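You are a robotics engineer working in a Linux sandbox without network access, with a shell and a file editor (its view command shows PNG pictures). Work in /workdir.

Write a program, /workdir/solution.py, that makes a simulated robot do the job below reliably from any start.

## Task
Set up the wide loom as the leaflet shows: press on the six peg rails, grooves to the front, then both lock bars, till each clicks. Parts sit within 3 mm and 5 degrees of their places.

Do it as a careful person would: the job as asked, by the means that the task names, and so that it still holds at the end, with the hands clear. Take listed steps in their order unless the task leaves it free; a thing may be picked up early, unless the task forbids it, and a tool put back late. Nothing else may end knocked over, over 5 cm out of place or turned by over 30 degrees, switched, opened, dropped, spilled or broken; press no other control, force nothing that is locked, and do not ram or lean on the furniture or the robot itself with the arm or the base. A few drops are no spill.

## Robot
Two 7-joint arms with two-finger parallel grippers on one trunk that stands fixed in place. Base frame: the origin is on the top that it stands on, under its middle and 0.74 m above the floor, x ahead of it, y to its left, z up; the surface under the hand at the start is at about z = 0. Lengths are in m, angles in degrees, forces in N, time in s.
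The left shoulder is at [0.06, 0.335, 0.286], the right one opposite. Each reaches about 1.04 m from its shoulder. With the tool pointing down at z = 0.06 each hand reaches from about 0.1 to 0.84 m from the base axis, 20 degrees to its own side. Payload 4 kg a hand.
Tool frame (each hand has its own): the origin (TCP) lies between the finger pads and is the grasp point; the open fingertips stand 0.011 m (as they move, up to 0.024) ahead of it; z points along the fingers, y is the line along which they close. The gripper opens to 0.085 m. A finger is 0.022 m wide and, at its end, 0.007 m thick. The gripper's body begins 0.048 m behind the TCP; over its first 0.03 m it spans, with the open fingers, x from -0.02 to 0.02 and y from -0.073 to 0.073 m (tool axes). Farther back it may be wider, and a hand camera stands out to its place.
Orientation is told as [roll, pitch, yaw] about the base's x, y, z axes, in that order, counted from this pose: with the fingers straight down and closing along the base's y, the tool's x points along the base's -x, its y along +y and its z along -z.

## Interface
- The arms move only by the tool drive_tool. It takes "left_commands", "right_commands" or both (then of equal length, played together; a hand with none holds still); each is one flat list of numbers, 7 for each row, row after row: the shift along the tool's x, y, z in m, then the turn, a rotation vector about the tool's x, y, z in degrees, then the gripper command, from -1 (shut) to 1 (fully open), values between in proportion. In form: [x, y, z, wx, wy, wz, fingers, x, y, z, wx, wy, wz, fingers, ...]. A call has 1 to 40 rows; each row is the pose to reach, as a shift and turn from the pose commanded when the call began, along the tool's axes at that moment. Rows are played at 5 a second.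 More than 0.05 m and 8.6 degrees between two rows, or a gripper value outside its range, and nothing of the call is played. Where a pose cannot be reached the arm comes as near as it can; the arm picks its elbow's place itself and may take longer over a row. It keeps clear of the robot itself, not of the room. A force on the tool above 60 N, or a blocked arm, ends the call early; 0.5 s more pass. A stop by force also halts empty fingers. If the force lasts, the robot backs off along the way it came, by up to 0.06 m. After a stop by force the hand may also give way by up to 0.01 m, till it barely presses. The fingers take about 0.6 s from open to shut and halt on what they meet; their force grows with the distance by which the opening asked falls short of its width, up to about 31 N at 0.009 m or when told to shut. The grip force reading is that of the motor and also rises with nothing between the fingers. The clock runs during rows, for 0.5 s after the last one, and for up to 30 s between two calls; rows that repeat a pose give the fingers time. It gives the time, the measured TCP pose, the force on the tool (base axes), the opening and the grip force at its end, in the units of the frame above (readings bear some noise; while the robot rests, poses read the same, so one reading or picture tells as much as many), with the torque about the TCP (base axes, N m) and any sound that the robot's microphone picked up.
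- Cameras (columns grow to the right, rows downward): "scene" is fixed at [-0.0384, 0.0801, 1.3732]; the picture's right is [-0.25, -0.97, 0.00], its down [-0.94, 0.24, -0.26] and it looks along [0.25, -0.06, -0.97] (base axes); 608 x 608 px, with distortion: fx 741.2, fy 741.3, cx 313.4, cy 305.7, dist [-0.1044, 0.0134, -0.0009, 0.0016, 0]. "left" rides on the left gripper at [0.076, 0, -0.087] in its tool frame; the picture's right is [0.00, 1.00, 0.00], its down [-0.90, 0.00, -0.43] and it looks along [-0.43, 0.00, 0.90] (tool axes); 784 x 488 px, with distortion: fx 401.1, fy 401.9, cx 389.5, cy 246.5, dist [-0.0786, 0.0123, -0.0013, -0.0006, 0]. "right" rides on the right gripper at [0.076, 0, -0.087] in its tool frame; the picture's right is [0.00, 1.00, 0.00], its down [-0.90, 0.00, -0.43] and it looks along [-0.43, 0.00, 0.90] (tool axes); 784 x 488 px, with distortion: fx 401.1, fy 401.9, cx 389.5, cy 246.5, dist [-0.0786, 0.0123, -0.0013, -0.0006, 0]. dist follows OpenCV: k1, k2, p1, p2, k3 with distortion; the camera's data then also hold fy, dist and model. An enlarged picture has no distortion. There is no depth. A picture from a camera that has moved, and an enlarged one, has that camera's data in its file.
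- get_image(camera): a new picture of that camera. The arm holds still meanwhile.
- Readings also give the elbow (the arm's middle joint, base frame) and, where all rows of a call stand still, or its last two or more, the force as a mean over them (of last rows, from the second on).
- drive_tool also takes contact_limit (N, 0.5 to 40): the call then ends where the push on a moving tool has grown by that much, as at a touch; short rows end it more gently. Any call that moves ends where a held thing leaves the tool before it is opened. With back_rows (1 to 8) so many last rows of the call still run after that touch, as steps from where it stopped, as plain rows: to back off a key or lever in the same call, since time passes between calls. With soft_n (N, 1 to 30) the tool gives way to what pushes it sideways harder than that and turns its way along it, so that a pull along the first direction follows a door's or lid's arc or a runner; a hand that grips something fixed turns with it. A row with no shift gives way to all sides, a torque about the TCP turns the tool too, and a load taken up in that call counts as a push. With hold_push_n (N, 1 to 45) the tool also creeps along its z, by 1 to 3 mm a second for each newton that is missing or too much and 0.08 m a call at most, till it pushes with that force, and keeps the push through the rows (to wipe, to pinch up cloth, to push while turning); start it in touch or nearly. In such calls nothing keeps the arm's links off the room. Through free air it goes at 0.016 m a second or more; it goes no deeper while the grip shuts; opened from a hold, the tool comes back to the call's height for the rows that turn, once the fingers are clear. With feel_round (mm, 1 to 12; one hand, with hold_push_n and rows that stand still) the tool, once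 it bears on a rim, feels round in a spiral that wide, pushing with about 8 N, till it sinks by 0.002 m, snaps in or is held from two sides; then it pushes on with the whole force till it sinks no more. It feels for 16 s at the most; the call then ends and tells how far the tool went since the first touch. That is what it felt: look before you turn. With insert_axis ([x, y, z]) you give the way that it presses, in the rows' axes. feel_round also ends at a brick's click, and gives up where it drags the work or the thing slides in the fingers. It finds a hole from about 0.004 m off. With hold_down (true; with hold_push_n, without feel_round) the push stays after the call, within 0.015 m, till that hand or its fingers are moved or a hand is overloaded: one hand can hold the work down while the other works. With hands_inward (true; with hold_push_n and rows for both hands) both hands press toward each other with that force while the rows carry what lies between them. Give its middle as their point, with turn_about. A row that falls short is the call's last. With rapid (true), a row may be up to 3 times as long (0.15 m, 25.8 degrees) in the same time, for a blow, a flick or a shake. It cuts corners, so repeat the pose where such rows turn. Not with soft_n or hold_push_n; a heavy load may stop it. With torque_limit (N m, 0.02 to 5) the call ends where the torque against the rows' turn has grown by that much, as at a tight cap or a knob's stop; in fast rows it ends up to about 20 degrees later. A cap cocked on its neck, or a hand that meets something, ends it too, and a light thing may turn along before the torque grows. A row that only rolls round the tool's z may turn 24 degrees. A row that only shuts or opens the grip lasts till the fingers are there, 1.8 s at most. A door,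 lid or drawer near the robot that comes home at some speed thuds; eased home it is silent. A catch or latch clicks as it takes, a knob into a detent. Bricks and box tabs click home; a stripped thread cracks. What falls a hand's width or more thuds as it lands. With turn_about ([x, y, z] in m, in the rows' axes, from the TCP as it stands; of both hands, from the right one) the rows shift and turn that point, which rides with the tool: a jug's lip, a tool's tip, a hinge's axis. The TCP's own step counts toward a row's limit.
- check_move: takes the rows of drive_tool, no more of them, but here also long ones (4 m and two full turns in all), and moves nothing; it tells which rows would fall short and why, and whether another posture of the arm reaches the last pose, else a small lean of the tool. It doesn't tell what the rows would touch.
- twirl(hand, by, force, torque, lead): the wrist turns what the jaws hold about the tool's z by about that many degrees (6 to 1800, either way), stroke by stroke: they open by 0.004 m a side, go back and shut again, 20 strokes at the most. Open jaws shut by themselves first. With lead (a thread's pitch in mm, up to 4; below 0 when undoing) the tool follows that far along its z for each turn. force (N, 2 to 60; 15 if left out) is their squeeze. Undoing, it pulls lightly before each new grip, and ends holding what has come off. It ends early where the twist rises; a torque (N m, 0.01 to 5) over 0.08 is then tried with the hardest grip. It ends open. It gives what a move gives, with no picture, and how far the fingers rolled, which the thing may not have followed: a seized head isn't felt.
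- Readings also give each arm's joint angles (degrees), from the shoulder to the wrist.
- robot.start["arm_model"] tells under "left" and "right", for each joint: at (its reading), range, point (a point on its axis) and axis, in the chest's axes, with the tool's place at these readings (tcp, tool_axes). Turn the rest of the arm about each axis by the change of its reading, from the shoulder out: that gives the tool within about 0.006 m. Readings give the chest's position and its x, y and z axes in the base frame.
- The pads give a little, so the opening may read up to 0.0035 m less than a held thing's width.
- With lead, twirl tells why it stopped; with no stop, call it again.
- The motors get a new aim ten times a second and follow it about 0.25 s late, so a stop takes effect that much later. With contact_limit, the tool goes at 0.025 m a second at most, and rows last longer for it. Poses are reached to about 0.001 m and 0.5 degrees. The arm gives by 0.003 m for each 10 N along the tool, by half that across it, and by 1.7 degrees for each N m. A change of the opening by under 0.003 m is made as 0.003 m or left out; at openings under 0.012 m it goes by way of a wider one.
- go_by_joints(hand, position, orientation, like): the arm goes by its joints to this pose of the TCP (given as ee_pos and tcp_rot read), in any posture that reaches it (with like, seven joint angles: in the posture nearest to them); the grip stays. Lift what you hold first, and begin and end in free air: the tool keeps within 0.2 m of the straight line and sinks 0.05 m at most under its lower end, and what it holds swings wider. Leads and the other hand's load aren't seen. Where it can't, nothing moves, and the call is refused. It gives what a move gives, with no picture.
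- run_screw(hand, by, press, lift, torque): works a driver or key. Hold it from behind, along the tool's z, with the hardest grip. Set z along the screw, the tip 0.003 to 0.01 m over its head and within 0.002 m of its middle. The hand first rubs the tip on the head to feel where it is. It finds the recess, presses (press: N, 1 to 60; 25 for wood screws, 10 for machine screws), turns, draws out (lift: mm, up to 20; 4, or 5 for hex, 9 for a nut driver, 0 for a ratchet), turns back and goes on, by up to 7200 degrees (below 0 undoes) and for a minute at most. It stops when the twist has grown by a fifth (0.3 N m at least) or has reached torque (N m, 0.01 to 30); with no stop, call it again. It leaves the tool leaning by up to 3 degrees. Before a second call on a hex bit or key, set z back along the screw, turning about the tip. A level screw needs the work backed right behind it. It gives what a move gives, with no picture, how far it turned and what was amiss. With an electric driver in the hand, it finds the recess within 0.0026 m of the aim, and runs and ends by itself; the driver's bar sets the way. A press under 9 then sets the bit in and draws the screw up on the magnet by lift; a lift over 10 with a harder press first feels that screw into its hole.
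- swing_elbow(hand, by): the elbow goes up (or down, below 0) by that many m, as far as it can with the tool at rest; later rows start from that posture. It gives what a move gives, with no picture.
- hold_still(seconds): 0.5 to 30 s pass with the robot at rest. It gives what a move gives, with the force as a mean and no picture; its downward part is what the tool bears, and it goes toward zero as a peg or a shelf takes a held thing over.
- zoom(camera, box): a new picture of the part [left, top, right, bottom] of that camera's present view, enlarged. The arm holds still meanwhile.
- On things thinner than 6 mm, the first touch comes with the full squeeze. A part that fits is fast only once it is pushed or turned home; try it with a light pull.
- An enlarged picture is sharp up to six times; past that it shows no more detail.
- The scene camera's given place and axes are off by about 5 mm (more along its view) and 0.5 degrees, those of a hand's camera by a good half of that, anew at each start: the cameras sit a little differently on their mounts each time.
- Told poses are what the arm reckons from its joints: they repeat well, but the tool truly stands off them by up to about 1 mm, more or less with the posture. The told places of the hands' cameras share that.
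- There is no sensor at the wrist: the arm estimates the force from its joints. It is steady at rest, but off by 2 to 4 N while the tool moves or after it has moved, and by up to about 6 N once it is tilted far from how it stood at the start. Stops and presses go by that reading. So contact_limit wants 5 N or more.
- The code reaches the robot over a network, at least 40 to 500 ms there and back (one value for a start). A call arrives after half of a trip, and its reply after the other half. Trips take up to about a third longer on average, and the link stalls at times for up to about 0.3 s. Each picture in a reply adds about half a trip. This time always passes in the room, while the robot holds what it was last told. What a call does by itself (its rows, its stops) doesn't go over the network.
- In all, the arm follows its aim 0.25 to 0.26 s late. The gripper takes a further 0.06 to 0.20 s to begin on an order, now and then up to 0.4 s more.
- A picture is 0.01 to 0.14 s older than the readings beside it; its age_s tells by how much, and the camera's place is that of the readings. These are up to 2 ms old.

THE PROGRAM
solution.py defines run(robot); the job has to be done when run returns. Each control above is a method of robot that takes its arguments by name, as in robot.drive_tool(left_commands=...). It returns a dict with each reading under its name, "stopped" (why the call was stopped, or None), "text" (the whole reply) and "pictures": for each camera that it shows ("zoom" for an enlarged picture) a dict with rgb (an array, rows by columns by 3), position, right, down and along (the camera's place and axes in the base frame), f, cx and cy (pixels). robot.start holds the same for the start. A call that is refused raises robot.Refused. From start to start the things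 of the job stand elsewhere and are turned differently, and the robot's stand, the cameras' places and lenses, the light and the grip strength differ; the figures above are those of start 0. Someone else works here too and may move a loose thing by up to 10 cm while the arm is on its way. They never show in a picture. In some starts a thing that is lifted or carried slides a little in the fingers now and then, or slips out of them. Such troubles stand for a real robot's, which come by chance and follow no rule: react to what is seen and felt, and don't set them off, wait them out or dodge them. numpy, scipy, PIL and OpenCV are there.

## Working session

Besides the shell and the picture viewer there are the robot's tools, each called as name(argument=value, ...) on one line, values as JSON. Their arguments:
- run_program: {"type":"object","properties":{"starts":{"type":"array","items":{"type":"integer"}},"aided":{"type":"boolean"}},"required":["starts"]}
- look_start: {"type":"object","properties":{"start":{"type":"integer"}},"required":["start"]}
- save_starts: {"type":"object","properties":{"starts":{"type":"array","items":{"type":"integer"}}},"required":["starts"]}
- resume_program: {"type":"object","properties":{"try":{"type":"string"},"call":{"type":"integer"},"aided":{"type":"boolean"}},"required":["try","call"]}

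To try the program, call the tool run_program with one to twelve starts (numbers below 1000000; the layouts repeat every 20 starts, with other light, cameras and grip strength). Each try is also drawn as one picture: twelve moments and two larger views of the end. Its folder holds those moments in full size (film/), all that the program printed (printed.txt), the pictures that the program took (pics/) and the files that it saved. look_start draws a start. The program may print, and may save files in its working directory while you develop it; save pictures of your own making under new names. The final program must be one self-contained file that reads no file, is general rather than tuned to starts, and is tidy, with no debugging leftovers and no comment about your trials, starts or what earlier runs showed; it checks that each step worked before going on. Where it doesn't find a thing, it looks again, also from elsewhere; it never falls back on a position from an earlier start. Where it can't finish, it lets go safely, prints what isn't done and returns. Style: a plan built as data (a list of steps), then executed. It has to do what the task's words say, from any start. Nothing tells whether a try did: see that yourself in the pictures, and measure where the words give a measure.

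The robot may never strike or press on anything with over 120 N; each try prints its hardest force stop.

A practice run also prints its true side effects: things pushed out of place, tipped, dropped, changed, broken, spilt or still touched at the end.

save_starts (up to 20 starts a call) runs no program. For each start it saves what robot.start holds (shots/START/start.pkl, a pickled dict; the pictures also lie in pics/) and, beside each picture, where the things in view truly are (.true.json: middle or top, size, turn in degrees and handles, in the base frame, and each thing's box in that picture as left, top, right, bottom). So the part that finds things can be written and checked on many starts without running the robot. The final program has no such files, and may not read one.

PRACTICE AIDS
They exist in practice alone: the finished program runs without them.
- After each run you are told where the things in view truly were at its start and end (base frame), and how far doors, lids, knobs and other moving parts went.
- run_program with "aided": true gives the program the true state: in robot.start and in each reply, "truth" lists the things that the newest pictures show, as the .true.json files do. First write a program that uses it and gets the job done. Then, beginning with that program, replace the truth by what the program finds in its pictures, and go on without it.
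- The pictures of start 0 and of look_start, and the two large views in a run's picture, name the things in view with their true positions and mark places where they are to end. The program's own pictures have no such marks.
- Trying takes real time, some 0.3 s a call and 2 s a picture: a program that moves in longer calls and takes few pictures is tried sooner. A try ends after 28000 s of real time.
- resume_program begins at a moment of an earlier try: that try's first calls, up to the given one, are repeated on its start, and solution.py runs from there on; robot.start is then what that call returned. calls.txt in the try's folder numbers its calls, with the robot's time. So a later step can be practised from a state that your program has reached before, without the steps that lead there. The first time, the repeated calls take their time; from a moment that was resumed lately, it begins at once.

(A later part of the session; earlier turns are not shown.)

```bash
cd /workdir && cat src/c_find.py src/d_arm.py src/e_plan.py
```

```text
# ---------------------------------------------------------------- finding things

ON_LEVEL = spread([6, 6, 0.2], [0.15, 0.3, 4])
ANYHOW = spread([10, 10, 10], [4, 25, 5])
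CELL = 0.002
TABLE_GRID = np.stack(np.meshgrid(np.arange(0.04, 0.60, CELL), np.arange(-0.66, 0.82, CELL), [PLATE_TOP],
                                  indexing="ij"), axis=-1)[:, :, 0]


def patches(view, mask, least_area):
    """Connected patches of a mask as points on the plate's level, largest first."""
    top_view = lookup(mask & view.usable, np.clip(view.project(TABLE_GRID)[0], -1, 9999))
    count, labels, stats, _ = cv2.connectedComponentsWithStats(top_view)
    areas = stats[:, cv2.CC_STAT_AREA] * CELL ** 2
    return [TABLE_GRID[labels == i][:, :2] for i in sorted(range(1, count), key=lambda i: -areas[i])
            if areas[i] >= least_area]


def strips(view, colour, known=()):
    """Straight, narrow stretches of a colour outside some known pieces: (middle, heading, length)."""
    explained = cv2.dilate(view.paint(known).view(np.uint8), np.ones((7, 7), np.uint8)) > 0
    joined = cv2.morphologyEx(view.masks[colour].view(np.uint8), cv2.MORPH_CLOSE, np.ones((3, 3), np.uint8)) > 0
    angles = np.radians(np.arange(0, 180, 2))
    normals = np.c_[-np.sin(angles), np.cos(angles)]
    found = []
    for points in patches(view, joined & ~explained, 3e-4):
        for _ in range(3):
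            if len(points) * CELL ** 2 < 3e-4:
                break
            across = (points - points.mean(0)) @ normals.T
            bins = np.arange(-0.2, 0.2, CELL)
            fill = np.array([np.convolve(np.histogram(a, bins)[0], [1, 2, 3, 3, 3, 2, 1], "same") for a in across.T])
            best, place = np.unravel_index(fill.argmax(), fill.shape)
            off = np.abs(across[:, best] - bins[place] - CELL / 2)
            core = points[off < 0.010]
            axis = np.linalg.svd(core - core.mean(0), full_matrices=False)[2][0]
            low, high = np.percentile((core - core.mean(0)) @ axis, [0.5, 99.5])
            if high - low > 0.04 and np.sum((off > 0.018) & (off < 0.028)) < 0.35 * len(core):
                found.append((np.r_[core.mean(0) + axis * (low + high) / 2, PLATE_TOP], heading(axis), high - low))
            points = points[off > 0.020]
    return found


def plausible(kind, pose):
    lowest = min(apply(pose, hull)[:, 2].min() for hull in kind.hulls)
    return -0.006 < lowest < 0.05 and abs(pose[2, 1]) < 0.5


def identify(view, colour, strip):
    """The best fit of a part, lying on any side, to a strip; None if no part explains it."""
    kind = KINDS[colour]
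    middle, angle, length = strip
    axis, spare = turn("z", angle)[:3, 0], (kind.length - length) / 2
    middles = [middle] if abs(spare) < 0.012 else [middle + spare * axis, middle - spare * axis]
    if spare < -0.005:
        middles.append(middle + (view.pose[:3, 3] - middle) * (1 - kind.length / length))
    best = None
    for rolls in ((0, 90, -90), (45, -45, 180, 135, -135)):
        for place, roll in itertools.product(middles, rolls):
            guess = shift(*place) @ turn("z", angle - 90) @ turn("y", roll) @ shift(z=-0.006)
            result = fit(kind.shape, [view], guess, ANYHOW, (14, 8, 5, 3, 2))
            if result.holds(0.6, 150) and plausible(kind, result.pose) and (best is None or result.misfit < best.misfit):
                best = result
        if best is not None and best.holds(0.88):
            break
    return best if best is not None and best.holds(0.72) else None


def settle(kind, views, pose):
    """The pose of a part, put flat on its support if that is how it rests."""
    frame = levelled(pose)
    up = (inverse(frame) @ pose)[:3, 2]
    roll = np.degrees(np.arctan2(up[0], up[2]))
    side = 90 * round(roll / 90)
    if abs(pose[2, 1]) < 0.025 and abs(roll - side) < 7 and abs(side) < 180:
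        for level in LEVELS:
            height = level + (kind.width / 2 if side else 0)
            if abs(pose[2, 3] - height) < 0.003:
                flat = shift(z=height - pose[2, 3]) @ frame @ turn("y", side)
                refined = levelled(fit(kind.shape, views, flat, ON_LEVEL, (5, 3, 2)).pose)
                return shift(z=height - refined[2, 3]) @ refined @ turn("y", side)
    return pose


def groove_evidence(kind, view, pose):
    """How much better a rail fits a view as posed than end for end (the pegs are cut open at the front)."""
    posed, other = (fit(kind.shape, [view], p, spread([2, 2, 1], [0.5, 3, 1]), (3, 2, 2))
                    for p in (pose, pose @ END_FOR_END))
    return (other.misfit - posed.misfit) * posed.points if posed.holds() or other.holds() else 0.0


def mint_patch(view):
    """Points of the plate's top in a view, or None."""
    found = patches(view, view.masks["mint"], 2e-4)
    if not found or sum(map(len, found)) * CELL ** 2 < 0.006:
        return None
    middle = found[0].mean(0)
    return np.vstack([p for p in found if np.linalg.norm(p.mean(0) - middle) < 0.13])


def find_plate(view, shape):
    """The best fit of the plate to a view, trying every turn at every corner of the mint patch."""
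    points = mint_patch(view)
    if points is None:
        return None
    corners = cv2.boxPoints(cv2.minAreaRect((points / MM).astype(np.float32))) * MM
    angle, middle = heading(corners[1] - corners[0]), corners.mean(0)
    guesses = []
    for quarter, corner in itertools.product(range(4), corners):
        frame = turn("z", angle + 90 * quarter)
        own = np.sign((corner - middle) @ frame[:2, :2]) * [0.11, 0.10]
        guess = shift(*(corner - frame[:2, :2] @ own), PLATE_TOP) @ frame
        if all(np.abs(guess - other).max() > 0.006 for other in guesses):
            guesses.append(guess)
    best = min((fit(shape, [view], guess, spread([10, 10, 5], [0.5, 0.5, 4]), (20, 12, 6, 3, 2)) for guess in guesses),
               key=lambda result: result.misfit)
    return best if best.holds(0.6, 150) else None


def solve_mount(sightings):
    """A hand camera's mounting error from (told camera pose, plate in the camera's frame) pairs.

    Returns the error, the plate's pose and the largest disagreement between the sightings.
    """
    first = levelled(sightings[0][0] @ sightings[0][1])
    first[2, 3] = PLATE_TOP

    def unpack(x):
        return from_twist(x[:6]), first @ shift(x[6], x[7]) @ turn("z", np.degrees(x[8]))

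    def gaps(x):
        mount, plate = unpack(x)
        return np.concatenate([apply(told @ mount @ seen, PLATE_CORNERS) - apply(plate, PLATE_CORNERS)
                               for told, seen in sightings]).ravel()

    prior = spread([4, 4, 4], [0.5, 0.5, 0.5])
    x = least_squares(lambda x: np.r_[gaps(x) / 0.0005, x[:6] / prior], np.zeros(9), x_scale=0.001).x
    return *unpack(x), np.abs(gaps(x)).max()


# ---------------------------------------------------------------- the arms

MIN_STRETCH, MAX_STRETCH = 0.255, 0.715     # shoulder to wrist
ELBOW_SWING = -20.0                         # third joint: elbow up and a little outward
FULL_OPENING = 0.085
STIFFNESS = 2600.0                          # N/m along the tool
HAND_CAMERA = block((60, 100), (-25, 25), (-110, -70))
HAND_BULK = np.vstack([HAND_CAMERA, block((-20, 20), (-73, 0, 73), (-48, -78)),
                       column(0, 0, [(42, -80), (48, -160), (52, -310)])])


def hand_points(opening):
    """Points on the skin of the gripper, in the tool frame."""
    tip, inner = fingertip_reach(opening) / MM, opening / 2 / MM
    fingers = [block(np.linspace(-11, 11, 5), (side * inner, side * (inner + thickness)), (tip - back,))
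               for side in (-1, 1) for back, thickness in ((0, 7.5), (6, 8), (12, 9.5), (20, 13), (30, 17), (42, 24))]
    return np.vstack(fingers + [HAND_BULK])


class Trouble(Exception):
    """Something did not work out; the hand is to let go, look and try again."""


@dataclass
class Room:
    """The bounds to keep: the leaflet that leans back behind the parts, and the wall on the right."""
    front: float = 0.45
    right: float = -0.48

    def past_front(self, points):
        return (points[:, 0] - self.front - 0.5 * points[:, 2]).max()

    def holds(self, points):
        return self.past_front(points) < 0.01 and points[:, 1].min() > self.right


class Chain:
    """Kinematics of one arm, with its elbow kept up."""

    def __init__(self, model, chest):
        self.zero = np.array(model["at"], float)
        self.limits = np.array(model["range"], float)
        self.points = apply(chest, model["point"])
        axes = np.array(model["axis"], float) @ chest[:3, :3].T
        self.axes = axes / np.linalg.norm(axes, axis=1)[:, None]
        self.tool = chest @ rigid(Rotation.from_matrix(np.array(model["tool_axes"]).T).as_matrix(), model["tcp"])
        self.shoulder = np.r_[self.points[0, :2], self.points[1, 2]]
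        self.wrist = apply(inverse(self.tool), self.points[5])
        self.roll_sense = np.sign(self.axes[6] @ -self.tool[:3, 2])

    def forward(self, angles):
        """Tool pose, joint points and joint axes at some joint angles."""
        turns = Rotation.from_rotvec(self.axes * np.radians(angles - self.zero)[:, None]).as_matrix()
        rotation, offset, points, axes = np.eye(3), np.zeros(3), [], []
        for point, axis, about in zip(self.points, self.axes, turns):
            points.append(rotation @ point + offset)
            axes.append(rotation @ axis)
            rotation = rotation @ about
            offset = points[-1] - rotation @ point
        return rigid(rotation, offset) @ self.tool, np.array(points), np.array(axes)

    def reach(self, pose):
        """The way from the shoulder to the wrist."""
        return apply(pose, self.wrist) - self.shoulder

    def solve(self, pose):
        """Joint angles for a tool pose, or None where it is not well within reach."""
        reach = self.reach(pose)
        if not MIN_STRETCH < np.linalg.norm(reach) < MAX_STRETCH:
            return None
        angles = np.array([heading(reach) * np.sign(self.axes[0, 2]), 30, ELBOW_SWING, 105, 10, 50, 0])
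        angles[6] = -self.roll_sense * heading((inverse(self.forward(angles)[0]) @ pose)[:3, 0])
        free = [0, 1, 3, 4, 5, 6]
        for _ in range(25):
            tool, points, axes = self.forward(angles)
            error = np.r_[pose[:3, 3] - tool[:3, 3], to_twist(pose @ inverse(tool))[3:]]
            if np.abs(error).max() < 0.002:
                angles = wrap(angles)
                inside = (angles > self.limits[:, 0] + 2) & (angles < self.limits[:, 1] - 2)
                return angles if inside.all() and angles[5] > 10 else None
            slopes = np.c_[np.cross(axes, tool[:3, 3] - points), axes][free].T
            step = np.degrees(np.linalg.solve(slopes.T @ slopes + 1e-4 * np.eye(6), slopes.T @ error))
            angles[free] += step * min(1.0, 25 / np.abs(step).max())
        return None


class Arm:
    """One arm with its gripper and hand camera."""

    def __init__(self, robot, name, room):
        self.robot, self.name, self.room = robot, name, room
        self.side = 1 if name == "left" else -1
        start = robot.start
        chest = rigid(np.array(start["chest axes"], float).T, start["chest position"])
        self.chain = Chain(start["arm_model"][name], chest)
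        self.gains = white_balance(start["pictures"][name]["rgb"])
        self.mount_error = np.eye(4)
        self.asked_opening = FULL_OPENING
        self.load = None    # the part in the fingers, posed in the tool frame
        self.parked = False
        self.read(start)

    def read(self, reply):
        rotation = Rotation.from_euler("xyz", reply[f"{self.name}_tcp_rot"], degrees=True).as_matrix()
        self.pose = rigid(rotation, reply[f"{self.name}_ee_pos"]) @ FINGERS_DOWN
        self.angles = np.array(reply[f"{self.name}_joint angles"], float)
        self.force = np.array(reply[f"{self.name}_ft_force"], float)
        self.opening = reply[f"{self.name}_gripper_width"]
        return reply

    def look(self):
        picture = self.robot.get_image(camera=self.name)["pictures"][self.name]
        view = View(picture, self.gains, self.mount_error)
        view.hide_fingers(self.pose, self.opening)
        return view

    def strain(self, pose):
        """How awkward a tool pose is; infinite where the arm cannot or must not go."""
        angles = self.chain.solve(pose) if self.room.holds(apply(pose, HAND_BULK)) else None
        if angles is None:
            return np.inf
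        stretch = np.linalg.norm(self.chain.reach(pose))
        return (3 * (angles[6] / 170) ** 6 + 40 * max(0.275 - stretch, 0) + 10 * max(stretch - 0.6, 0)
                + 0.05 * max(22 - angles[5], 0) + 0.05 * max(angles[5] - 100, 0))

    def play(self, poses, opening=None, **options):
        """Drive through closely spaced tool poses in one call."""
        if opening is not None:
            self.asked_opening = opening
        fingers = float(np.clip(2 * self.asked_opening / FULL_OPENING - 1, -1, 1))
        rows = []
        for pose in poses:
            twist = to_twist(inverse(self.pose) @ pose)
            rows += [*map(float, twist[:3]), *map(float, np.degrees(twist[3:])), fingers]
        self.parked = False
        try:
            return self.read(self.robot.drive_tool(**{f"{self.name}_commands": rows}, **options))
        except self.robot.Refused as refusal:
            raise Trouble(f"a move of the {self.name} arm was refused: {refusal}")

    def grip(self, opening):
        return self.play([self.pose] * 3, opening)

    def nudge(self, rise, opening=None):
        """Shift the aim up or down a little, whether or not the tool can follow."""
        return self.play([shift(z=rise * share) @ self.pose for share in (0.5, 1, 1)], opening)

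    def line(self, goal, step, swing):
        """Poses on the straight way to a goal, bent round the shoulder and away from the leaflet."""
        start = self.pose
        rest = to_twist(inverse(turn("z", swing) @ start) @ goal)[3:]
        travel = goal[:3, 3] - start[:3, 3]
        turning = abs(swing) + np.degrees(np.linalg.norm(rest))
        count = int(np.ceil(max(1, np.linalg.norm(travel) / step + turning / 30, turning / 7.5)))
        bulk = HAND_BULK
        if self.load is not None:
            bulk = np.vstack([bulk, apply(self.load.pose, self.load.kind.hulls[0])])
        closest = min(MIN_STRETCH, *(np.linalg.norm(self.chain.reach(p)) for p in (start, goal)))
        allowed = max(0, *(self.room.past_front(apply(p, bulk)) for p in (start, goal)))
        poses = []
        for share in np.arange(1, count + 1) / count:
            pose = turn("z", share * swing) @ start @ from_twist(np.r_[0, 0, 0, share * rest])
            pose[:3, 3] = start[:3, 3] + share * travel
            pose[0, 3] -= max(self.room.past_front(apply(pose, bulk)) - allowed, 0)
            reach = self.chain.reach(pose)
            needed = np.sqrt(max(closest ** 2 - reach[2] ** 2, 0))
            pose[:2, 3] += reach[:2] * max(needed / np.linalg.norm(reach[:2]) - 1, 0)
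            poses.append(pose)
        return poses

    def move(self, goal, opening=None, step=0.035, **options):
        """Go to a pose, turning the way that the wrist allows; raise Trouble if the arm does not get there."""
        swing = wrap(heading(goal[:3, 1]) - heading(self.pose[:3, 1]))
        angles = self.chain.solve(goal) if abs(swing) > 20 else None
        if angles is not None:
            by_joints = (self.chain.roll_sense * (angles[6] - self.angles[6])
                         + wrap(heading(self.chain.reach(goal)) - heading(self.chain.reach(self.pose))))
            swing += 360 * round((by_joints - swing) / 360)
        poses = self.line(goal, step, swing)
        for chunk in np.array_split(poses, np.ceil(len(poses) / 22)):
            reply = self.play([*chunk, chunk[-1]], opening, **options)
            off = to_twist(inverse(self.pose) @ chunk[-1])
            if reply["stopped"] or np.linalg.norm(off[:3]) > 0.006 or np.linalg.norm(off[3:]) > 0.05:
                raise Trouble(f"the {self.name} arm did not get through ({reply['stopped'] or 'it fell short'})")

    def rise_to(self, height, step=0.025):
        if self.pose[2, 3] < height - 0.003:
            self.move(shift(z=height - self.pose[2, 3]) @ self.pose, step=step)

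    def lower(self, goal):
        """Go down to a pose, stopping at a touch; returns the height that is left."""
        self.play(self.line(goal, 0.005, wrap(heading(goal[:3, 1]) - heading(self.pose[:3, 1])))[:39] + [goal],
                  contact_limit=9)
        return self.pose[2, 3] - goal[2, 3]

    def straighten(self, tolerance):
        """Bring the elbow back up, with the tool staying where it is."""
        angles = self.chain.solve(self.pose)
        if angles is not None and abs(self.angles[2] - ELBOW_SWING) > tolerance:
            orientation = Rotation.from_matrix((self.pose @ FINGERS_DOWN)[:3, :3]).as_euler("xyz", degrees=True)
            try:
                self.read(self.robot.go_by_joints(hand=self.name, position=self.pose[:3, 3].tolist(),
                                                  orientation=orientation.tolist(), like=angles.tolist()))
            except self.robot.Refused:
                print(f"the {self.name} arm keeps its posture")


# ---------------------------------------------------------------- choosing grips

LEANS = (0, 7, -7, 14, -14, 20, -20)
STAND_UP_SWING = 60     # past the tipping point, so that the part drops onto its foot
CARRY_HEIGHT = 0.068    # of a carried part's underside


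@dataclass
class Grip:
    """The tool's pose in a part's frame, the width that is squeezed and the opening to come in with."""
    pose: np.ndarray
    width: float
    opening: float
    cost: float = 0.0


@dataclass
class Transfer:
    """Which arm takes a part how, and the pose that the part is to get."""
    arm: Arm
    grip: Grip
    goal: np.ndarray
    cost: float


def pinch(frame, floor, width, place, lean):
    """A grip across a frame's x from above, with its camera to the frame's -y and its tips at a height."""
    lowest_corner = 0.011 * abs(np.sin(np.radians(lean)))
    return (frame @ shift(0, -place, floor + lowest_corner) @ turn("x", -lean)
            @ pointing_down((0, 0, fingertip_reach(width)), 90))


def upright_grips(kind):
    """Grips across an upright part, off its middle so that the camera sees its near end."""
    for flip, lean, (rank, place), margin in itertools.product(
            (np.eye(4), END_FOR_END), LEANS, enumerate(kind.grip_places), (0.012, 0.006)):
        if lean >= 0 or kind.has_front:
            yield Grip(pinch(flip, kind.grip_floor, kind.grip_width, place, lean), kind.grip_width,
                       kind.grip_width + margin, 0.06 * abs(lean) + 1.5 * rank + (margin < 0.01))


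def lengthwise_grips(kind, pose):
    """Grips on the pegs or handle of a part that lies on its side, with the camera on their side."""
    up = np.sign(pose[2, 0])
    axes = np.c_[[0, 0, 1], [0, up, 0], [-up, 0, 0]]
    for rank, (middle, width) in enumerate(kind.side_grips):
        height = fingertip_reach(width) + 0.0013 - kind.width / 2
        foot = kind.hulls[0][:, 2].max()
        yield Grip(rigid(axes, (up * height, middle, foot + 0.0128)), width, width + 0.004, 0.3 * (rank // 2))


def rough_grips(kind, pose):
    """Grips across a part on whichever of its sides is uppermost."""
    up = pose[2, :3]
    roll = 90 * round(np.degrees(np.arctan2(up[0], up[2])) / 90)
    if abs(roll) == 90:
        frame, width, floor = shift(z=kind.height / 2) @ turn("y", roll), kind.height, 0.0015 - kind.width / 2
        places = (0.0, 0.02, 0.04) if kind.has_front else (0.0,)
    else:
        frame, width, floor = turn("y", roll), kind.width, 0.0015 if roll == 0 else -0.012
        places = (0.0, 0.02, 0.04, 0.06)
    for flip, lean, place, margin in itertools.product((np.eye(4), END_FOR_END), LEANS, places, (0.014, 0.006)):
        yield Grip(pinch(frame @ flip, floor, width, place, lean), width, width + margin,
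                   0.06 * abs(lean) + 40 * place + (margin < 0.01))


def clearance(points, obstacles):
    """Least distance from some points to the table and to boxes given as (pose, corners); below 0 inside."""
    least = points[:, 2].min()
    for pose, corners in obstacles:
        local = apply(inverse(pose), points)
        outside = np.maximum(corners.min(0) - local, local - corners.max(0))
        least = min(least, (np.linalg.norm(np.maximum(outside, 0), axis=1) + np.minimum(outside.max(1), 0)).min())
    return least


def part_points(kind):
    """Points all over a part's boxes, in its own frame."""
    return np.vstack([block(*(np.linspace(low, high, n) / MM for low, high, n in zip(h.min(0), h.max(0), (2, 30, 2))))
                      for h in kind.hulls])


def best_transfer(arms, pose, grips, goals, obstacles):
    """The cheapest way to take a part from a pose to one of some (pose, cost) goals; None if there is none."""
    best = None

    def crowding(tool, opening):
        skin = apply(tool, hand_points(opening))
        gap = min(clearance(skin + rise * UP, obstacles) for rise in (0, 0.008, 0.016, 0.03))
        return np.inf if gap < -0.003 else 3000 * max(0.0008 - gap, 0)

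    for grip in sorted(grips, key=lambda g: g.cost):
        if best is not None and grip.cost >= best.cost:
            break
        start = pose @ grip.pose
        at_start = grip.cost + crowding(start, grip.opening)
        for arm in arms if np.isfinite(at_start) else ():
            taking = at_start + arm.strain(start) + 0.2 * arm.parked + 0.5 * np.linalg.norm(arm.chain.reach(start))
            for goal, cost in sorted(goals, key=lambda g: g[1]):
                if taking + cost >= (np.inf if best is None else best.cost):
                    break
                end = goal @ grip.pose
                total = taking + cost + arm.strain(end)
                if np.isfinite(total):
                    total += crowding(end, grip.width + 0.005)
                if total < (np.inf if best is None else best.cost):
                    best = Transfer(arm, grip, goal, total)
    return best
```

```bash
cd /workdir && cat src/f_job.py; cat dev/log.py dev/sheet.py dev/t1.py build.sh
```

```text
# ---------------------------------------------------------------- the job

NARROW = 0.024          # opening that leaves the hand camera a free view to both sides
GROOVE_PROOF = 25.0     # evidence needed for a rail's direction
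PRESS_STEP, MOST_PRESS = 0.003, 38.0
TRIES = 10


class Job:
    """What is known of the plate and the parts, and the steps that work on them."""

    def __init__(self, robot):
        self.robot = robot
        self.room = Room()
        self.arms = [Arm(robot, name, self.room) for name in ("right", "left")]
        self.scene_gains = white_balance(robot.start["pictures"]["scene"]["rgb"])
        self.plate = None
        self.loose = []
        self.seated = []
        self.spots = []     # level places on the boards where rails lay

    # ---- what is where

    def loom_shape(self):
        return PLATE + [solid for seat in self.seated for solid in moved(KINDS[seat.colour].shape, seat.pose)]

    def obstacles(self, but=None):
        boxes = [(self.plate, hull) for hull in PLATE_HULLS]
        boxes += [(self.plate @ seat.pose, hull) for seat in self.seated for hull in KINDS[seat.colour].hulls]
        return boxes + [(part.pose, hull) for part in self.loose if part is not but for hull in part.kind.hulls]

    def missing(self, colour):
        """How many parts of a colour are neither seated nor known to lie somewhere."""
        return (sum(seat.colour == colour and seat not in self.seated for seat in SEATS)
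                - sum(part.colour == colour for part in self.loose))

    def scene(self):
        return View(self.robot.get_image(camera="scene")["pictures"]["scene"], self.scene_gains)

    # ---- moving the hands about

    def park(self, arm):
        if arm.parked:
            return
        place = (0.15, 0.62) if arm.side > 0 else (0.33, max(self.room.right + 0.13, -0.50))
        azimuth = heading(np.array(place) - arm.chain.shoulder[:2])
        arm.rise_to(0.13)
        arm.move(pointing_down((*place, 0.27), azimuth + 180), NARROW)
        arm.straighten(20)
        arm.parked = True

    def use(self, arm):
        """Get the other arm out of the way and this one above everything."""
        for other in self.arms:
            if other is not arm:
                self.park(other)
        arm.rise_to(0.085)
        if arm.load is None and abs(arm.angles[2] - ELBOW_SWING) > 45:
            arm.rise_to(0.14)
            arm.straighten(45)

    def look_at(self, point, height, yaws=range(0, 360, 30), aside=0.0, arms=None):
        """A view from a hand whose camera has a point in the free upper part of its picture."""
        options = []
        for arm, yaw, extra in itertools.product(arms or self.arms, yaws, (0, 0.04, 0.08, 0.14)):
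            pose = pointing_down((*point[:2], height + extra), yaw) @ shift(x=0.36 * (height + extra + 0.07) - 0.076)
            pose = shift(*turn("z", yaws[0])[:3, 1] * aside) @ pose
            turning = abs(wrap(yaw - heading(-arm.pose[:3, 0])))
            options.append((30 * extra + 0.3 * arm.parked + 0.003 * turning
                            + 2 * np.linalg.norm(arm.chain.reach(pose)), arm, pose))
        best = (np.inf, None, None)
        for cost, arm, pose in sorted(options, key=lambda option: option[0]):
            if cost < best[0]:
                best = min(best, (cost + arm.strain(pose), arm, pose), key=lambda option: option[0])
        _, arm, pose = best
        if arm is None:
            return None
        self.use(arm)
        arm.move(pose, NARROW if arm.load is None else None)
        return arm.look()

    # ---- finding the plate and the parts

    def see_plate(self, view):
        """Update the plate's pose from a view; tells whether it was found."""
        shape = self.loom_shape()
        result = None
        if self.plate is not None:
            flat = levelled(self.plate)
            flat[2, 3] = PLATE_TOP
            result = fit(shape, [view], flat, spread([5, 5, 1], [0.25, 0.25, 2]))
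        if result is None or not result.holds(0.7, 150):
            others = [r for r in (result, find_plate(view, shape)) if r is not None and r.holds(0.6, 150)]
            result = min(others, key=lambda r: r.misfit, default=None)
        if result is not None:
            self.plate = result.pose
        return result is not None

    def seek_plate(self, arms=None):
        """Look for the plate where it was, where the scene camera shows mint, and then all over."""
        def places():
            if self.plate is not None:
                yield self.plate[:2, 3]
            patch = mint_patch(self.scene())
            if patch is not None:
                yield patch.mean(0)
            yield from ((0.30, y) for y in (0.1, -0.1, 0.3))

        for place, height in ((p, h) for p in places() for h in (0.20, 0.28)):
            view = self.look_at(place, height, arms=arms)
            if view is None:
                continue
            for arm in arms or ():
                if arm.load is not None:
                    view.hide(pieces(arm.load.kind.shape, arm.pose @ arm.load.pose), 6)
            if self.see_plate(view):
                return view
        raise Trouble("the plate is nowhere to be seen")

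    def take_stock(self, view):
        """Strike off loose parts that are gone from a view, and add those that are new in it."""
        for part in list(self.loose):
            result = fit(part.kind.shape, [view], part.pose, spread([3, 3, 2], [1, 4, 2]), (6, 3, 2))
            if result.points > 100 and not result.holds(0.55):
                self.loose.remove(part)
        for colour, kind in KINDS.items():
            known = [piece for part in self.loose for piece in pieces(part.kind.shape, part.pose)]
            known += pieces([s for s in self.loom_shape() if s.colour == colour], self.plate)
            for strip in strips(view, colour, known):
                result = identify(view, colour, strip)
                if result is None:
                    continue
                taken = [part.pose for part in self.loose if part.colour == colour]
                taken += [self.plate @ seat.pose for seat in self.seated if seat.colour == colour]
                if all(np.abs(to_twist(inverse(levelled(p)) @ result.pose)[:3] / [0.008, 0.03, 0.008]).max() > 1
                       for p in taken):
                    self.loose.append(Part(colour, settle(kind, [view], result.pose)))

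    def search(self, colour, near=None):
        """Look round until every loose part of a colour is accounted for."""
        def places():
            if near is not None:
                yield near, 0.20, range(0, 360, 30)
            for arm in self.arms:
                self.park(arm)
            scene = self.scene()
            known = [p for part in self.loose for p in pieces(part.kind.shape, part.pose)]
            known += [p for seat in self.seated for p in pieces(KINDS[seat.colour].shape, self.plate @ seat.pose)]
            hints = [s for s in strips(scene, colour, known) if s[0][0] < self.room.front + 0.03 and s[2] > 0.06]
            for middle, angle, _ in sorted(hints, key=lambda s: abs(s[2] - KINDS[colour].length))[:3]:
                yield middle, 0.16, (angle + 90, angle - 90)
            for yaws in ((180, 150, 210), (90, -90)):
                for aside in (0.0, -0.2, 0.2, -0.36, 0.36):
                    yield (0.30, self.plate[1, 3] + aside), 0.24, yaws

        for place, height, yaws in places():
            view = self.look_at(place, height, yaws)
            if view is not None:
                self.see_plate(view)
                self.take_stock(view)
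            if self.missing(colour) <= 0:
                return

    def examine(self, part):
        """Measure a part from both sides and, for a rail, tell which way its grooves face."""
        kind, views, evidence = part.kind, [], 0.0
        axis = heading(part.pose[:3, 1])
        for aside, yaws in ((0.11, (axis, axis + 180)), (-0.11, (axis, axis + 180)),
                            (0.04, (axis + 90,)), (0.04, (axis - 90,)), (0.0, (axis + 45, axis - 135))):
            view = self.look_at(part.pose[:3, 3], 0.12, yaws, aside * (len(yaws) > 1))
            if view is None:
                continue
            result = fit(kind.shape, [view], part.pose, spread([4, 4, 3], [1.5, 8, 2]))
            if result.points > 150 and not result.holds(0.6):
                self.loose.remove(part)
                self.see_plate(view)
                self.take_stock(view)
                raise Trouble(f"a {part.colour} part is no longer where it was")
            views.append(view)
            if kind.has_front:
                evidence += groove_evidence(kind, view, result.pose)
            if len(views) >= 2 and (abs(evidence) > GROOVE_PROOF or not kind.has_front):
                break
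        if not views:
            raise Trouble(f"no hand can get a view of a {part.colour} part")
        pose = part.pose @ END_FOR_END if evidence < 0 else part.pose
        pose = fit(kind.shape, views[-2:], pose, ANYHOW, (6, 4, 3, 2)).pose
        part.pose = settle(kind, views[-2:], pose)
        log('examined', part.colour, len(views), round(evidence), pose, part.pose)

    # ---- taking and putting down

    def see_load(self, arm):
        """Measure how the part sits in the fingers; returns the view with that part left out."""
        kind = arm.load.kind
        view = arm.look()
        held = arm.pose @ arm.load.pose
        result = fit(kind.shape, [view], held, spread([1.5, 4, 1.5], [3, 1, 1]))
        if not result.holds(0.8):
            tries = [fit(kind.shape, [view], held @ shift(0, along, 0) @ turn("x", pitch),
                         spread([2, 8, 4], [5, 3, 2]), (20, 10, 5, 3, 2))
                     for along in (0, -0.012, 0.012) for pitch in (0, -10, 10, -22, 22)]
            result = min([result] + [r for r in tries if r.points > 80], key=lambda r: r.misfit)
        log('load', result, inverse(held) @ result.pose)
        if not result.holds(0.55):
            raise Trouble(f"the {arm.load.colour} part is not in the fingers as it was taken")
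        arm.load.pose = inverse(arm.pose) @ result.pose
        view.hide(pieces(kind.shape, result.pose), 3)
        return view

    def pick(self, part, transfer):
        """Look once more from close by, grip the part and lift it."""
        arm, grip = transfer.arm, transfer.grip
        self.use(arm)
        above = shift(z=0.05) @ part.pose @ grip.pose
        arm.move(shift(z=max(0.09 - above[2, 3], 0)) @ above, grip.opening)
        result = fit(part.kind.shape, [arm.look()], part.pose, ON_LEVEL)
        log('pick', arm.name, result, inverse(part.pose) @ result.pose, grip.cost, transfer.cost)
        if not result.holds(0.55) or np.linalg.norm(result.pose[:3, 3] - part.pose[:3, 3]) > 0.006:
            raise Trouble(f"a {part.colour} part has moved from under the hand")
        part.pose = result.pose
        goal = part.pose @ grip.pose
        arm.move(shift(z=0.022) @ goal, step=0.015)
        if arm.lower(goal) > 0.003:
            raise Trouble("the fingers met something on the way down")
        arm.grip(0)
        log('grip', arm.opening, arm.pose[:3, 3] - goal[:3, 3], arm.force)
        if not grip.width - 0.0045 < arm.opening < grip.width + 0.003:
            raise Trouble(f"the fingers did not close on the {part.colour} part as planned")
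        self.loose.remove(part)
        arm.load = Part(part.colour, inverse(grip.pose))
        lowest = min(apply(part.pose, hull)[:, 2].min() for hull in part.kind.hulls)
        arm.rise_to(arm.pose[2, 3] + max(CARRY_HEIGHT - lowest, 0.04), step=0.015)

    def release(self, arm, margin):
        """Open a little and draw the fingers out along themselves."""
        pose = arm.pose @ arm.load.pose
        arm.load = None
        arm.grip(arm.opening + margin)
        arm.move(arm.pose @ shift(z=-0.045), step=0.012)
        arm.rise_to(0.09)
        return pose

    def put_down(self, arm, goal, margin=0.010):
        """Carry the held part to a free place and leave it there."""
        colour, tool = arm.load.colour, goal @ inverse(arm.load.pose)
        arm.move(shift(z=0.055) @ tool)
        arm.move(shift(z=0.015) @ tool, step=0.015)
        arm.lower(shift(z=0.0007) @ tool)
        pose = self.release(arm, margin)
        self.search(colour, pose[:3, 3])

    def free_spots(self, part, roll):
        """(pose, cost) of the places where a part fits, resting with a roll about its length."""
        kind, spots = part.kind, [(spot, 1.0) for spot in self.spots]
        lowest = min(apply(part.pose, hull)[:, 2].min() for hull in kind.hulls)
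        if abs(part.pose[2, 1]) < 1e-3 and abs(lowest - PLATE_TOP) > 0.003:
            middle = apply(part.pose, [0, 0, kind.height / 2])
            spots.append((shift(*middle[:2], lowest) @ rigid(levelled(part.pose)[:3, :3]), 0.0))
        rolled = turn("y", roll) @ shift(z=-kind.height / 2)
        rolled = shift(z=-apply(rolled, np.vstack(kind.hulls))[:, 2].min()) @ rolled
        points, obstacles, goals = part_points(kind), self.obstacles(part), []
        for (spot, cost), flip, across, along in itertools.product(
                spots, (np.eye(4), END_FOR_END), (0, -0.012, 0.012, -0.024, 0.024), (0, -0.02, 0.02)):
            goal = spot @ shift(across, along) @ flip @ rolled
            gap = clearance(apply(shift(z=0.1) @ goal, points), [(shift(z=0.1) @ p, c) for p, c in obstacles])
            if gap > 0.006:
                goals.append((goal, cost + 20 * (abs(across) + abs(along)) + 150 * max(0.022 - gap, 0)))
        return goals

    def stand_up(self, part):
        """Take a part that lies on its side by its pegs or handle and tip it onto its foot."""
        roll = -np.sign(part.pose[2, 0]) * (90 - STAND_UP_SWING)
        transfer = best_transfer(self.arms, part.pose, lengthwise_grips(part.kind, part.pose),
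                                 self.free_spots(part, roll), self.obstacles(part))
        if transfer is None or transfer.cost > 8:
            return False
        print(f"standing up a {part.colour} part")
        self.pick(part, transfer)
        self.put_down(transfer.arm, transfer.goal, 0.005)
        return True

    def shift_part(self, part):
        """Take a part however it lies and put it down flat at another free place."""
        up = part.pose[2, :3]
        side = 90 * round(np.degrees(np.arctan2(up[0], up[2])) / 90)
        roll = -side if abs(side) < 180 else 145
        goals = [(goal, cost) for goal, cost in self.free_spots(part, roll)
                 if np.abs(goal - part.pose).max() > 0.03]
        transfer = best_transfer(self.arms, part.pose, rough_grips(part.kind, part.pose), goals, self.obstacles(part))
        if transfer is None:
            raise Trouble(f"no hand can get hold of a {part.colour} part")
        print(f"moving a {part.colour} part to a better place")
        self.pick(part, transfer)
        self.put_down(transfer.arm, transfer.goal)

    # ---- pressing on

    def plan_seating(self, part, seat):
        goals = [(self.plate @ seat.pose, 0.0)]
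        if not part.kind.has_front:
            goals.append((goals[0][0] @ END_FOR_END, 0.0))
        return best_transfer(self.arms, part.pose, upright_grips(part.kind), goals, self.obstacles(part))

    def choose_part(self, seat):
        """The loose part of the seat's colour that leaves the shortest ways for it and the others."""
        parts = [part for part in self.loose if part.colour == seat.colour]
        if not parts:
            raise Trouble(f"no loose {seat.colour} part is to be seen")
        seats = [seat] + [s for s in SEATS if s.colour == seat.colour and s is not seat and s not in self.seated]
        places = [(self.plate @ s.pose)[:3, 3] for s in seats]

        def way(part, place):
            shoulder = min((arm.chain.shoulder for arm in self.arms), key=lambda s: abs(s[1] - part.pose[1, 3]))
            cramped = max(0.28 - np.linalg.norm((place - shoulder)[:2]), 0)
            return np.sum((part.pose[:3, 3] - place) ** 2) + 2 * cramped

        return min(itertools.permutations(parts),
                   key=lambda order: sum(way(part, place) for part, place in zip(order, places)))[0]

    def line_up(self, arm, seat):
        """Bring the held part just above its seat, going by pictures that show both it and the plate."""
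        kind = arm.load.kind
        for _ in range(8):
            view = self.see_load(arm)
            if not self.see_plate(view):
                self.seek_plate([arm])
                continue
            held, goal = arm.pose @ arm.load.pose, self.plate @ seat.pose
            if not kind.has_front and held[:3, 1] @ goal[:3, 1] < 0:
                goal = goal @ END_FOR_END
            ends = apply(inverse(goal) @ held, [[0, -kind.length / 2, 0], [0, kind.length / 2, 0]])
            off = np.abs(np.r_[ends[:, 0], ends[:, 1].mean()]).max()
            log('line up', round(off * 1e3, 2), inverse(goal) @ held, self.plate)
            if off < 0.0006 and ends[:, 2].max() < kind.hover + 0.004:
                return ends[:, 2].mean()
            tool = goal @ inverse(arm.load.pose)
            if not np.isfinite(arm.strain(tool)):
                raise Trouble(f"the {seat.name} is out of reach with this grip")
            if off > 0.008:
                arm.rise_to(arm.pose[2, 3] + CARRY_HEIGHT - held[2, 3])
                arm.move(shift(z=CARRY_HEIGHT - goal[2, 3]) @ tool)
            else:
                arm.move(shift(z=kind.hover) @ tool, step=0.012, contact_limit=12)
        raise Trouble(f"the {seat.name} could not be lined up")

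    def press(self, arm, height):
        """Push straight down, harder step by step, until the part clicks; tells whether it did."""
        rest = arm.force[2]
        replies = [arm.play([shift(z=-height * share) @ arm.pose for share in np.linspace(0, 1, 9)[1:]])]
        sunk = height
        while sunk < height + 0.022 and arm.force[2] - rest < MOST_PRESS and not replies[-1]["stopped"]:
            if any(clicked(reply) for reply in replies[:-1]):
                break
            replies.append(arm.nudge(-PRESS_STEP))
            sunk += PRESS_STEP
            log('press', arm.pose[:3, 3], arm.force, replies[-1].get('heard'))
        arm.nudge(max(arm.force[2] - rest - 2, 0) / STIFFNESS)
        return any(clicked(reply) for reply in replies)

    def let_go(self):
        """After trouble: put down whatever a hand still holds, and lift the hands clear."""
        for arm in self.arms:
            try:
                if arm.load is not None and arm.opening > 0.004:
                    arm.rise_to(0.095)
                    part = Part(arm.load.colour, arm.pose @ arm.load.pose)
                    up = part.pose[2, :3]
                    roll = -90 * round(np.degrees(np.arctan2(up[0], up[2])) / 90)
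                    goals = sorted(self.free_spots(part, roll), key=lambda g: g[1])
                    goal = next((g for g, _ in goals if np.isfinite(arm.strain(g @ inverse(arm.load.pose)))), None)
                    if goal is not None:
                        self.put_down(arm, goal)
                    else:
                        arm.lower(shift(z=-0.08) @ arm.pose)
                        self.release(arm, 0.010)
                elif arm.pose[2, 3] < 0.08:
                    arm.grip(arm.opening + 0.006)
                if arm.load is not None:
                    self.lost_at = arm.pose[:3, 3]
                    arm.load = None
                arm.rise_to(0.10)
            except Trouble as trouble:
                print(f"while letting go: {trouble}")

    # ---- the steps of the plan

    def calibrate(self, name):
        """Find a hand camera's mounting error by viewing the plate from four sides."""
        arm = next(arm for arm in self.arms if arm.name == name)
        self.seek_plate([arm])
        sightings = []
        facing = heading(self.plate[:3, 3] - arm.chain.shoulder) + 180
        for swing, height, aside in ((-105, 0.16, 0.04), (-35, 0.13, -0.04), (35, 0.17, 0.04), (105, 0.14, -0.04)):
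            view = self.look_at(self.plate[:3, 3], height, [facing + swing], aside, [arm])
            result = view and fit(self.loom_shape(), [view], self.plate, spread([10, 10, 8], [1, 1, 2]), (24, 12, 6, 3, 2))
            if result and not result.holds(0.7, 150):
                result = find_plate(view, self.loom_shape())
            if result:
                log('sighting', result)
                sightings.append((view.told, inverse(view.pose) @ result.pose))
        if len(sightings) < 3:
            raise Trouble(f"the {name} camera got too few views of the plate")
        mount_error, plate, disagreement = solve_mount(sightings)
        log('mount', name, mount_error, plate, disagreement * 1e3)
        if disagreement > 0.0025:
            raise Trouble(f"the {name} camera's views of the plate disagree")
        arm.mount_error, self.plate = mount_error, plate

    def survey(self, name):
        """Note the parts on one hand's side of the plate."""
        arm = next(arm for arm in self.arms if arm.name == name)
        for aside in (0.16, 0.36):
            view = self.look_at((0.33, self.plate[1, 3] + arm.side * aside), 0.24, (180, 150, 210), arms=[arm])
            if view is not None:
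                self.take_stock(view)
        for part in self.loose:
            log('stock', part.colour, part.pose)

    def count_parts(self):
        """Make sure that every part is found, and note the room that they mark out."""
        for colour in KINDS:
            if self.missing(colour) > 0:
                self.search(colour)
            if self.missing(colour) > 0:
                raise Trouble(f"a {colour} part is nowhere to be seen")
        places = np.array([part.pose[:3, 3] for part in self.loose])
        self.room.front = max(self.room.front, places[:, 0].max() + 0.03)
        self.room.right = min(self.room.right, places[:, 1].min() - 0.28)
        self.spots = [shift(z=LEVELS[1] - part.pose[2, 3]) @ levelled(part.pose)
                      for part in self.loose if part.kind.has_front]

    def press_on(self, seat):
        """Fetch a part of the seat's colour, setting it right first if need be, and press it home."""
        for _ in range(4):
            if self.missing(seat.colour) > 0:
                self.search(seat.colour, self.lost_at)
            self.lost_at = None
            part = self.choose_part(seat)
            self.examine(part)
            transfer = self.plan_seating(part, seat) if tilt(part.pose) < 20 else None
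            if transfer is not None:
                break
            if not (abs(part.pose[2, 0]) > 0.999 and self.stand_up(part)):
                self.shift_part(part)
        else:
            raise Trouble(f"a {seat.colour} part could not be set upright within reach")
        arm = transfer.arm
        self.pick(part, transfer)
        arm.move(shift(z=CARRY_HEIGHT - transfer.goal[2, 3]) @ transfer.goal @ transfer.grip.pose)
        for _ in range(3):
            height = self.line_up(arm, seat)
            if self.press(arm, height):
                self.seated.append(seat)
                self.release(arm, 0.008)
                print(f"{seat.name}: clicked home")
                return
            arm.move(shift(z=height + 0.003) @ arm.pose, step=0.004)
        raise Trouble(f"the {seat.name} did not click")

    def inspect(self):
        """Measure every part against its place on the plate."""
        view = self.seek_plate()
        for seat in SEATS:
            others = [s for other in SEATS if other is not seat and other.colour == "purple"
                      for s in pieces(KINDS["purple"].shape, self.plate @ other.pose)]
            usable = view.usable
            view.hide(others)
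            place = self.plate @ seat.pose
            result = fit(KINDS[seat.colour].shape, [view], place, spread([3, 1, 1], [1, 1, 2]), (6, 3, 2))
            view.usable = usable
            off = to_twist(inverse(place) @ result.pose)
            gap, angle = np.linalg.norm(off[:3]), np.degrees(np.linalg.norm(off[3:]))
            verdict = "in place" if result.holds(0.55, 40) and gap < 0.003 and angle < 5 else "NOT confirmed"
            print(f"{seat.name}: {verdict} ({gap / MM:.1f} mm, {angle:.1f} degrees off)")

    def clear_hands(self):
        for arm in self.arms:
            self.park(arm)


def clicked(reply):
    return any(sound in str(reply.get("heard") or "") for sound in ("snap", "click"))


PLAN = [
    ("calibrate the right camera", Job.calibrate, "right"),
    ("survey the right side", Job.survey, "right"),
    ("calibrate the left camera", Job.calibrate, "left"),
    ("survey the left side", Job.survey, "left"),
    ("count the parts", Job.count_parts),
    *((f"press on the {seat.name}", Job.press_on, seat)
      for colour in ("pink", "blue", "purple") for seat in SEATS if seat.colour == colour),
    ("inspect the loom", Job.inspect),
    ("clear the hands", Job.clear_hands),
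]


def run(robot):
    job = Job(robot)
    job.lost_at = None
    for number, (name, action, *arguments) in enumerate(PLAN):
        for _ in range(TRIES):
            try:
                action(job, *arguments)
                break
            except Trouble as trouble:
                print(f"{name}: {trouble}")
                job.let_go()
        else:
            print("Not done: " + "; ".join(step[0] for step in PLAN[number:]))
            return
    print("The loom is set up.")


import time as _t
def _f(x):
    if isinstance(x, Fit): return f'[m{x.match:.2f} q{x.misfit:.2f} n{x.points}]'
    if isinstance(x, np.ndarray) and x.shape == (4, 4):
        e = Rotation.from_matrix(x[:3, :3]).as_euler('ZXY', degrees=True)
        return '<%.1f %.1f %.1f|y%.1f p%.1f r%.1f>' % (*(x[:3, 3] * 1e3), *e)
    if isinstance(x, np.ndarray): return str(np.round(x, 4).tolist())
    if isinstance(x, float): return '%.4g' % x
    return str(x)
_clock = [0, 0]
def log(*a): print(' ', '%.0f#%d' % tuple(_clock), *map(_f, a))
_read = Arm.read
def _r(self, reply):
    _clock[0] = reply['clock']
    r = _read(self, reply)
    extra = {k: v for k, v in reply.items() if v and not k.startswith(('left_', 'right_', 'chest', 'clock', 'text', 'pictures', 'truth', 'arm_model')) and 'joints allow' not in k}
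    if extra and extra != {'heard': 'snap'}: log('REPLY', self.name, extra, self.pose[:3, 3], self.angles)
    return r
Arm.read = _r
_run = run
def run(robot):
    class Count:
        Refused = robot.Refused
        start = robot.start
        def __getattr__(self, n):
            def call(**k):
                _clock[1] += 1
                return getattr(robot, n)(**k)
            return call
    _run(Count())
    print('cpu', round(_t.process_time(), 1))
import sys,glob,cv2,numpy as np
run=sys.argv[1]; fs=sorted(glob.glob(f'runs/{run}*/pics/*.png'))
sel=eval(sys.argv[2]); cols=int(sys.argv[3]) if len(sys.argv)>3 else 3; sc=float(sys.argv[4]) if len(sys.argv)>4 else 0.65
ims=[]
for i in sel:
    im=cv2.resize(cv2.imread(fs[i]),(int(784*sc),int(488*sc)),interpolation=cv2.INTER_AREA); cv2.putText(im,f'{i} '+fs[i].split('/')[-1][:-4],(4,16),0,.5,(0,255,255)); ims.append(im)
while len(ims)%cols: ims.append(ims[0]*0)
cv2.imwrite('v/a.png',np.vstack([np.hstack(ims[k:k+cols]) for k in range(0,len(ims),cols)])); print(len(fs))
import sys,json,glob; sys.path.insert(0,'.')
from solution import *
def load(f,err=np.eye(4)):
    p=json.load(open(f[:-4]+'.json')); p['rgb']=cv2.imread(f)[:,:,::-1]; return View(p,np.ones(3),err)
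E=from_twist(np.r_[np.array([-2.49, 3.09, 5.2]) * MM, np.radians([-.24, -.14, .15])])
fs=sorted(glob.glob('runs/005*/pics/*.png'))
lying = shift(.33216, -.28278, .0139) @ turn('z', 79.86) @ turn('y', -90)
pivot = lying @ shift(-0.006, 0, 0)
for i in (14,15,16):
    v=load(fs[i],E)
    for a in (58,90,0):
        f=fit(SHAPES['pink'],[v],shift(z=0.02*(i==14))@pivot @ turn('y', a) @ inverse(pivot) @ lying,spread([5,5,5],[5,20,5]),(16,10,6,4,3,2))
        print(i,a,round(f.match,2),f.pose[:3,3].round(4),round(tilt(f.pose),1))
#!/bin/bash
cd /workdir; cat src/a_geometry.py src/b_vision.py src/c_find.py src/d_arm.py src/e_plan.py src/f_job.py dev/log.py > solution.py; python3 -c "import solution"
```

```bash
cd /workdir && ls runs/006_start0 runs/006_start0/pics | head -40; ls runs/006_start0/pics/*.png | wc -l; head -30 runs/006_start0/calls.txt | cut -c1-200; ls runs/006_start0/pics/*.png | awk '{print NR-1, $0}' | sed 's/runs.006_start0.pics.//' | tr '\n' ' '
```

```text
runs/006_start0:
calls.txt
film
film.png
pics
printed.txt
solution.py

runs/006_start0/pics:
000_left.json
000_left.png
000_right.json
000_right.png
000_scene.json
000_scene.png
001_scene.json
001_scene.png
008_right.json
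008_right.png
012_right.json
012_right.png
014_right.json
014_right.png
017_right.json
017_right.png
019_right.json
019_right.png
022_right.json
022_right.png
024_right.json
024_right.png
029_left.json
029_left.png
035_left.json
035_left.png
039_left.json
039_left.png
041_left.json
041_left.png
044_left.json
145
1 0.1 s get_image
2 4.6 s drive_tool
3 8.9 s drive_tool
4 11.2 s go_by_joints
5 14.2 s drive_tool
6 14.5 s get_image
7 18.6 s drive_tool
8 22.1 s drive_tool
9 22.3 s get_image
10 25.4 s drive_tool
11 25.6 s get_image
12 28.7 s drive_tool
13 28.9 s get_image
14 31.9 s drive_tool
15 32.1 s get_image
16 36.8 s drive_tool
17 37.0 s get_image
18 39.6 s drive_tool
19 39.8 s get_image
20 41.9 s drive_tool
21 47.0 s drive_tool
22 47.2 s get_image
23 53.7 s go_by_joints
24 57.2 s drive_tool
25 60.7 s drive_tool
26 60.9 s get_image
27 64.1 s go_by_joints
28 67.0 s drive_tool
29 67.3 s get_image
30 70.3 s drive_tool
0 000_left.png 1 000_right.png 2 000_scene.png 3 001_scene.png 4 008_right.png 5 012_right.png 6 014_right.png 7 017_right.png 8 019_right.png 9 022_right.png 10 024_right.png 11 029_left.png 12 035_left.png 13 039_left.png 14 041_left.png 15 044_left.png 16 048_left.png 17 050_left.png 18 053_left.png 19 055_left.png 20 057_left.png 21 065_left.png 22 068_left.png 23 086_right.png 24 088_right.png 25 090_right.png 26 097_right.png 27 100_right.png 28 102_right.png 29 104_right.png 30 106_right.png 31 108_right.png 32 110_right.png 33 121_right.png 34 123_right.png 35 130_left.png 36 141_right.png 37 143_right.png 38 146_right.png 39 148_right.png 40 156_right.png 41 158_right.png 42 160_right.png 43 162_right.png 44 164_right.png 45 167_right.png 46 184_left.png 47 186_left.png 48 188_left.png 49 195_left.png 50 197_left.png 51 209_left.png 52 211_left.png 53 213_left.png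 54 220_left.png 55 222_left.png 56 223_left.png 57 225_left.png 58 228_left.png 59 231_left.png 60 232_left.png 61 234_left.png 62 236_left.png 63 237_left.png 64 239_left.png 65 242_left.png 66 255_right.png 67 257_right.png 68 259_right.png 69 261_right.png 70 269_right.png 71 271_right.png 72 272_right.png 73 274_right.png 74 276_right.png 75 277_right.png 76 280_right.png 77 282_right.png 78 283_right.png 79 285_right.png 80 287_right.png 81 288_right.png 82 300_right.png 83 302_right.png 84 304_right.png 85 306_right.png 86 314_right.png 87 316_right.png 88 318_right.png 89 330_right.png 90 332_right.png 91 334_right.png 92 341_right.png 93 343_right.png 94 346_right.png 95 347_right.png 96 349_right.png 97 352_right.png 98 355_right.png 99 356_right.png 100 358_right.png 101 360_right.png 102 371_right.png 103 373_right.png 104 375_right.png 105 377_right.png 106 383_right.png 107 385_right.png 108 388_right.png 109 389_right.png 110 392_right.png 111 394_right.png 112 396_right.png 113 398_right.png 114 409_right.png 115 411_right.png 116 413_right.png 117 415_right.png 118 418_right.png 119 420_right.png 120 429_right.png 121 431_right.png 122 433_right.png 123 435_right.png 124 437_right.png 125 439_right.png 126 456_right.png 127 458_right.png 128 460_right.png 129 462_right.png 130 464_right.png 131 467_right.png 132 469_right.png 133 471_right.png 134 473_right.png 135 477_scene.png 136 479_right.png 137 481_right.png 138 483_right.png 139 485_right.png 140 487_right.png 141 489_right.png 142 491_right.png 143 494_right.png 144 496_right.png 
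```

```bash
cd /workdir && python3 dev/sheet.py 006 "[54,55,56,57,92,93,94,95,114]" 3 0.85
```

```text
145
```

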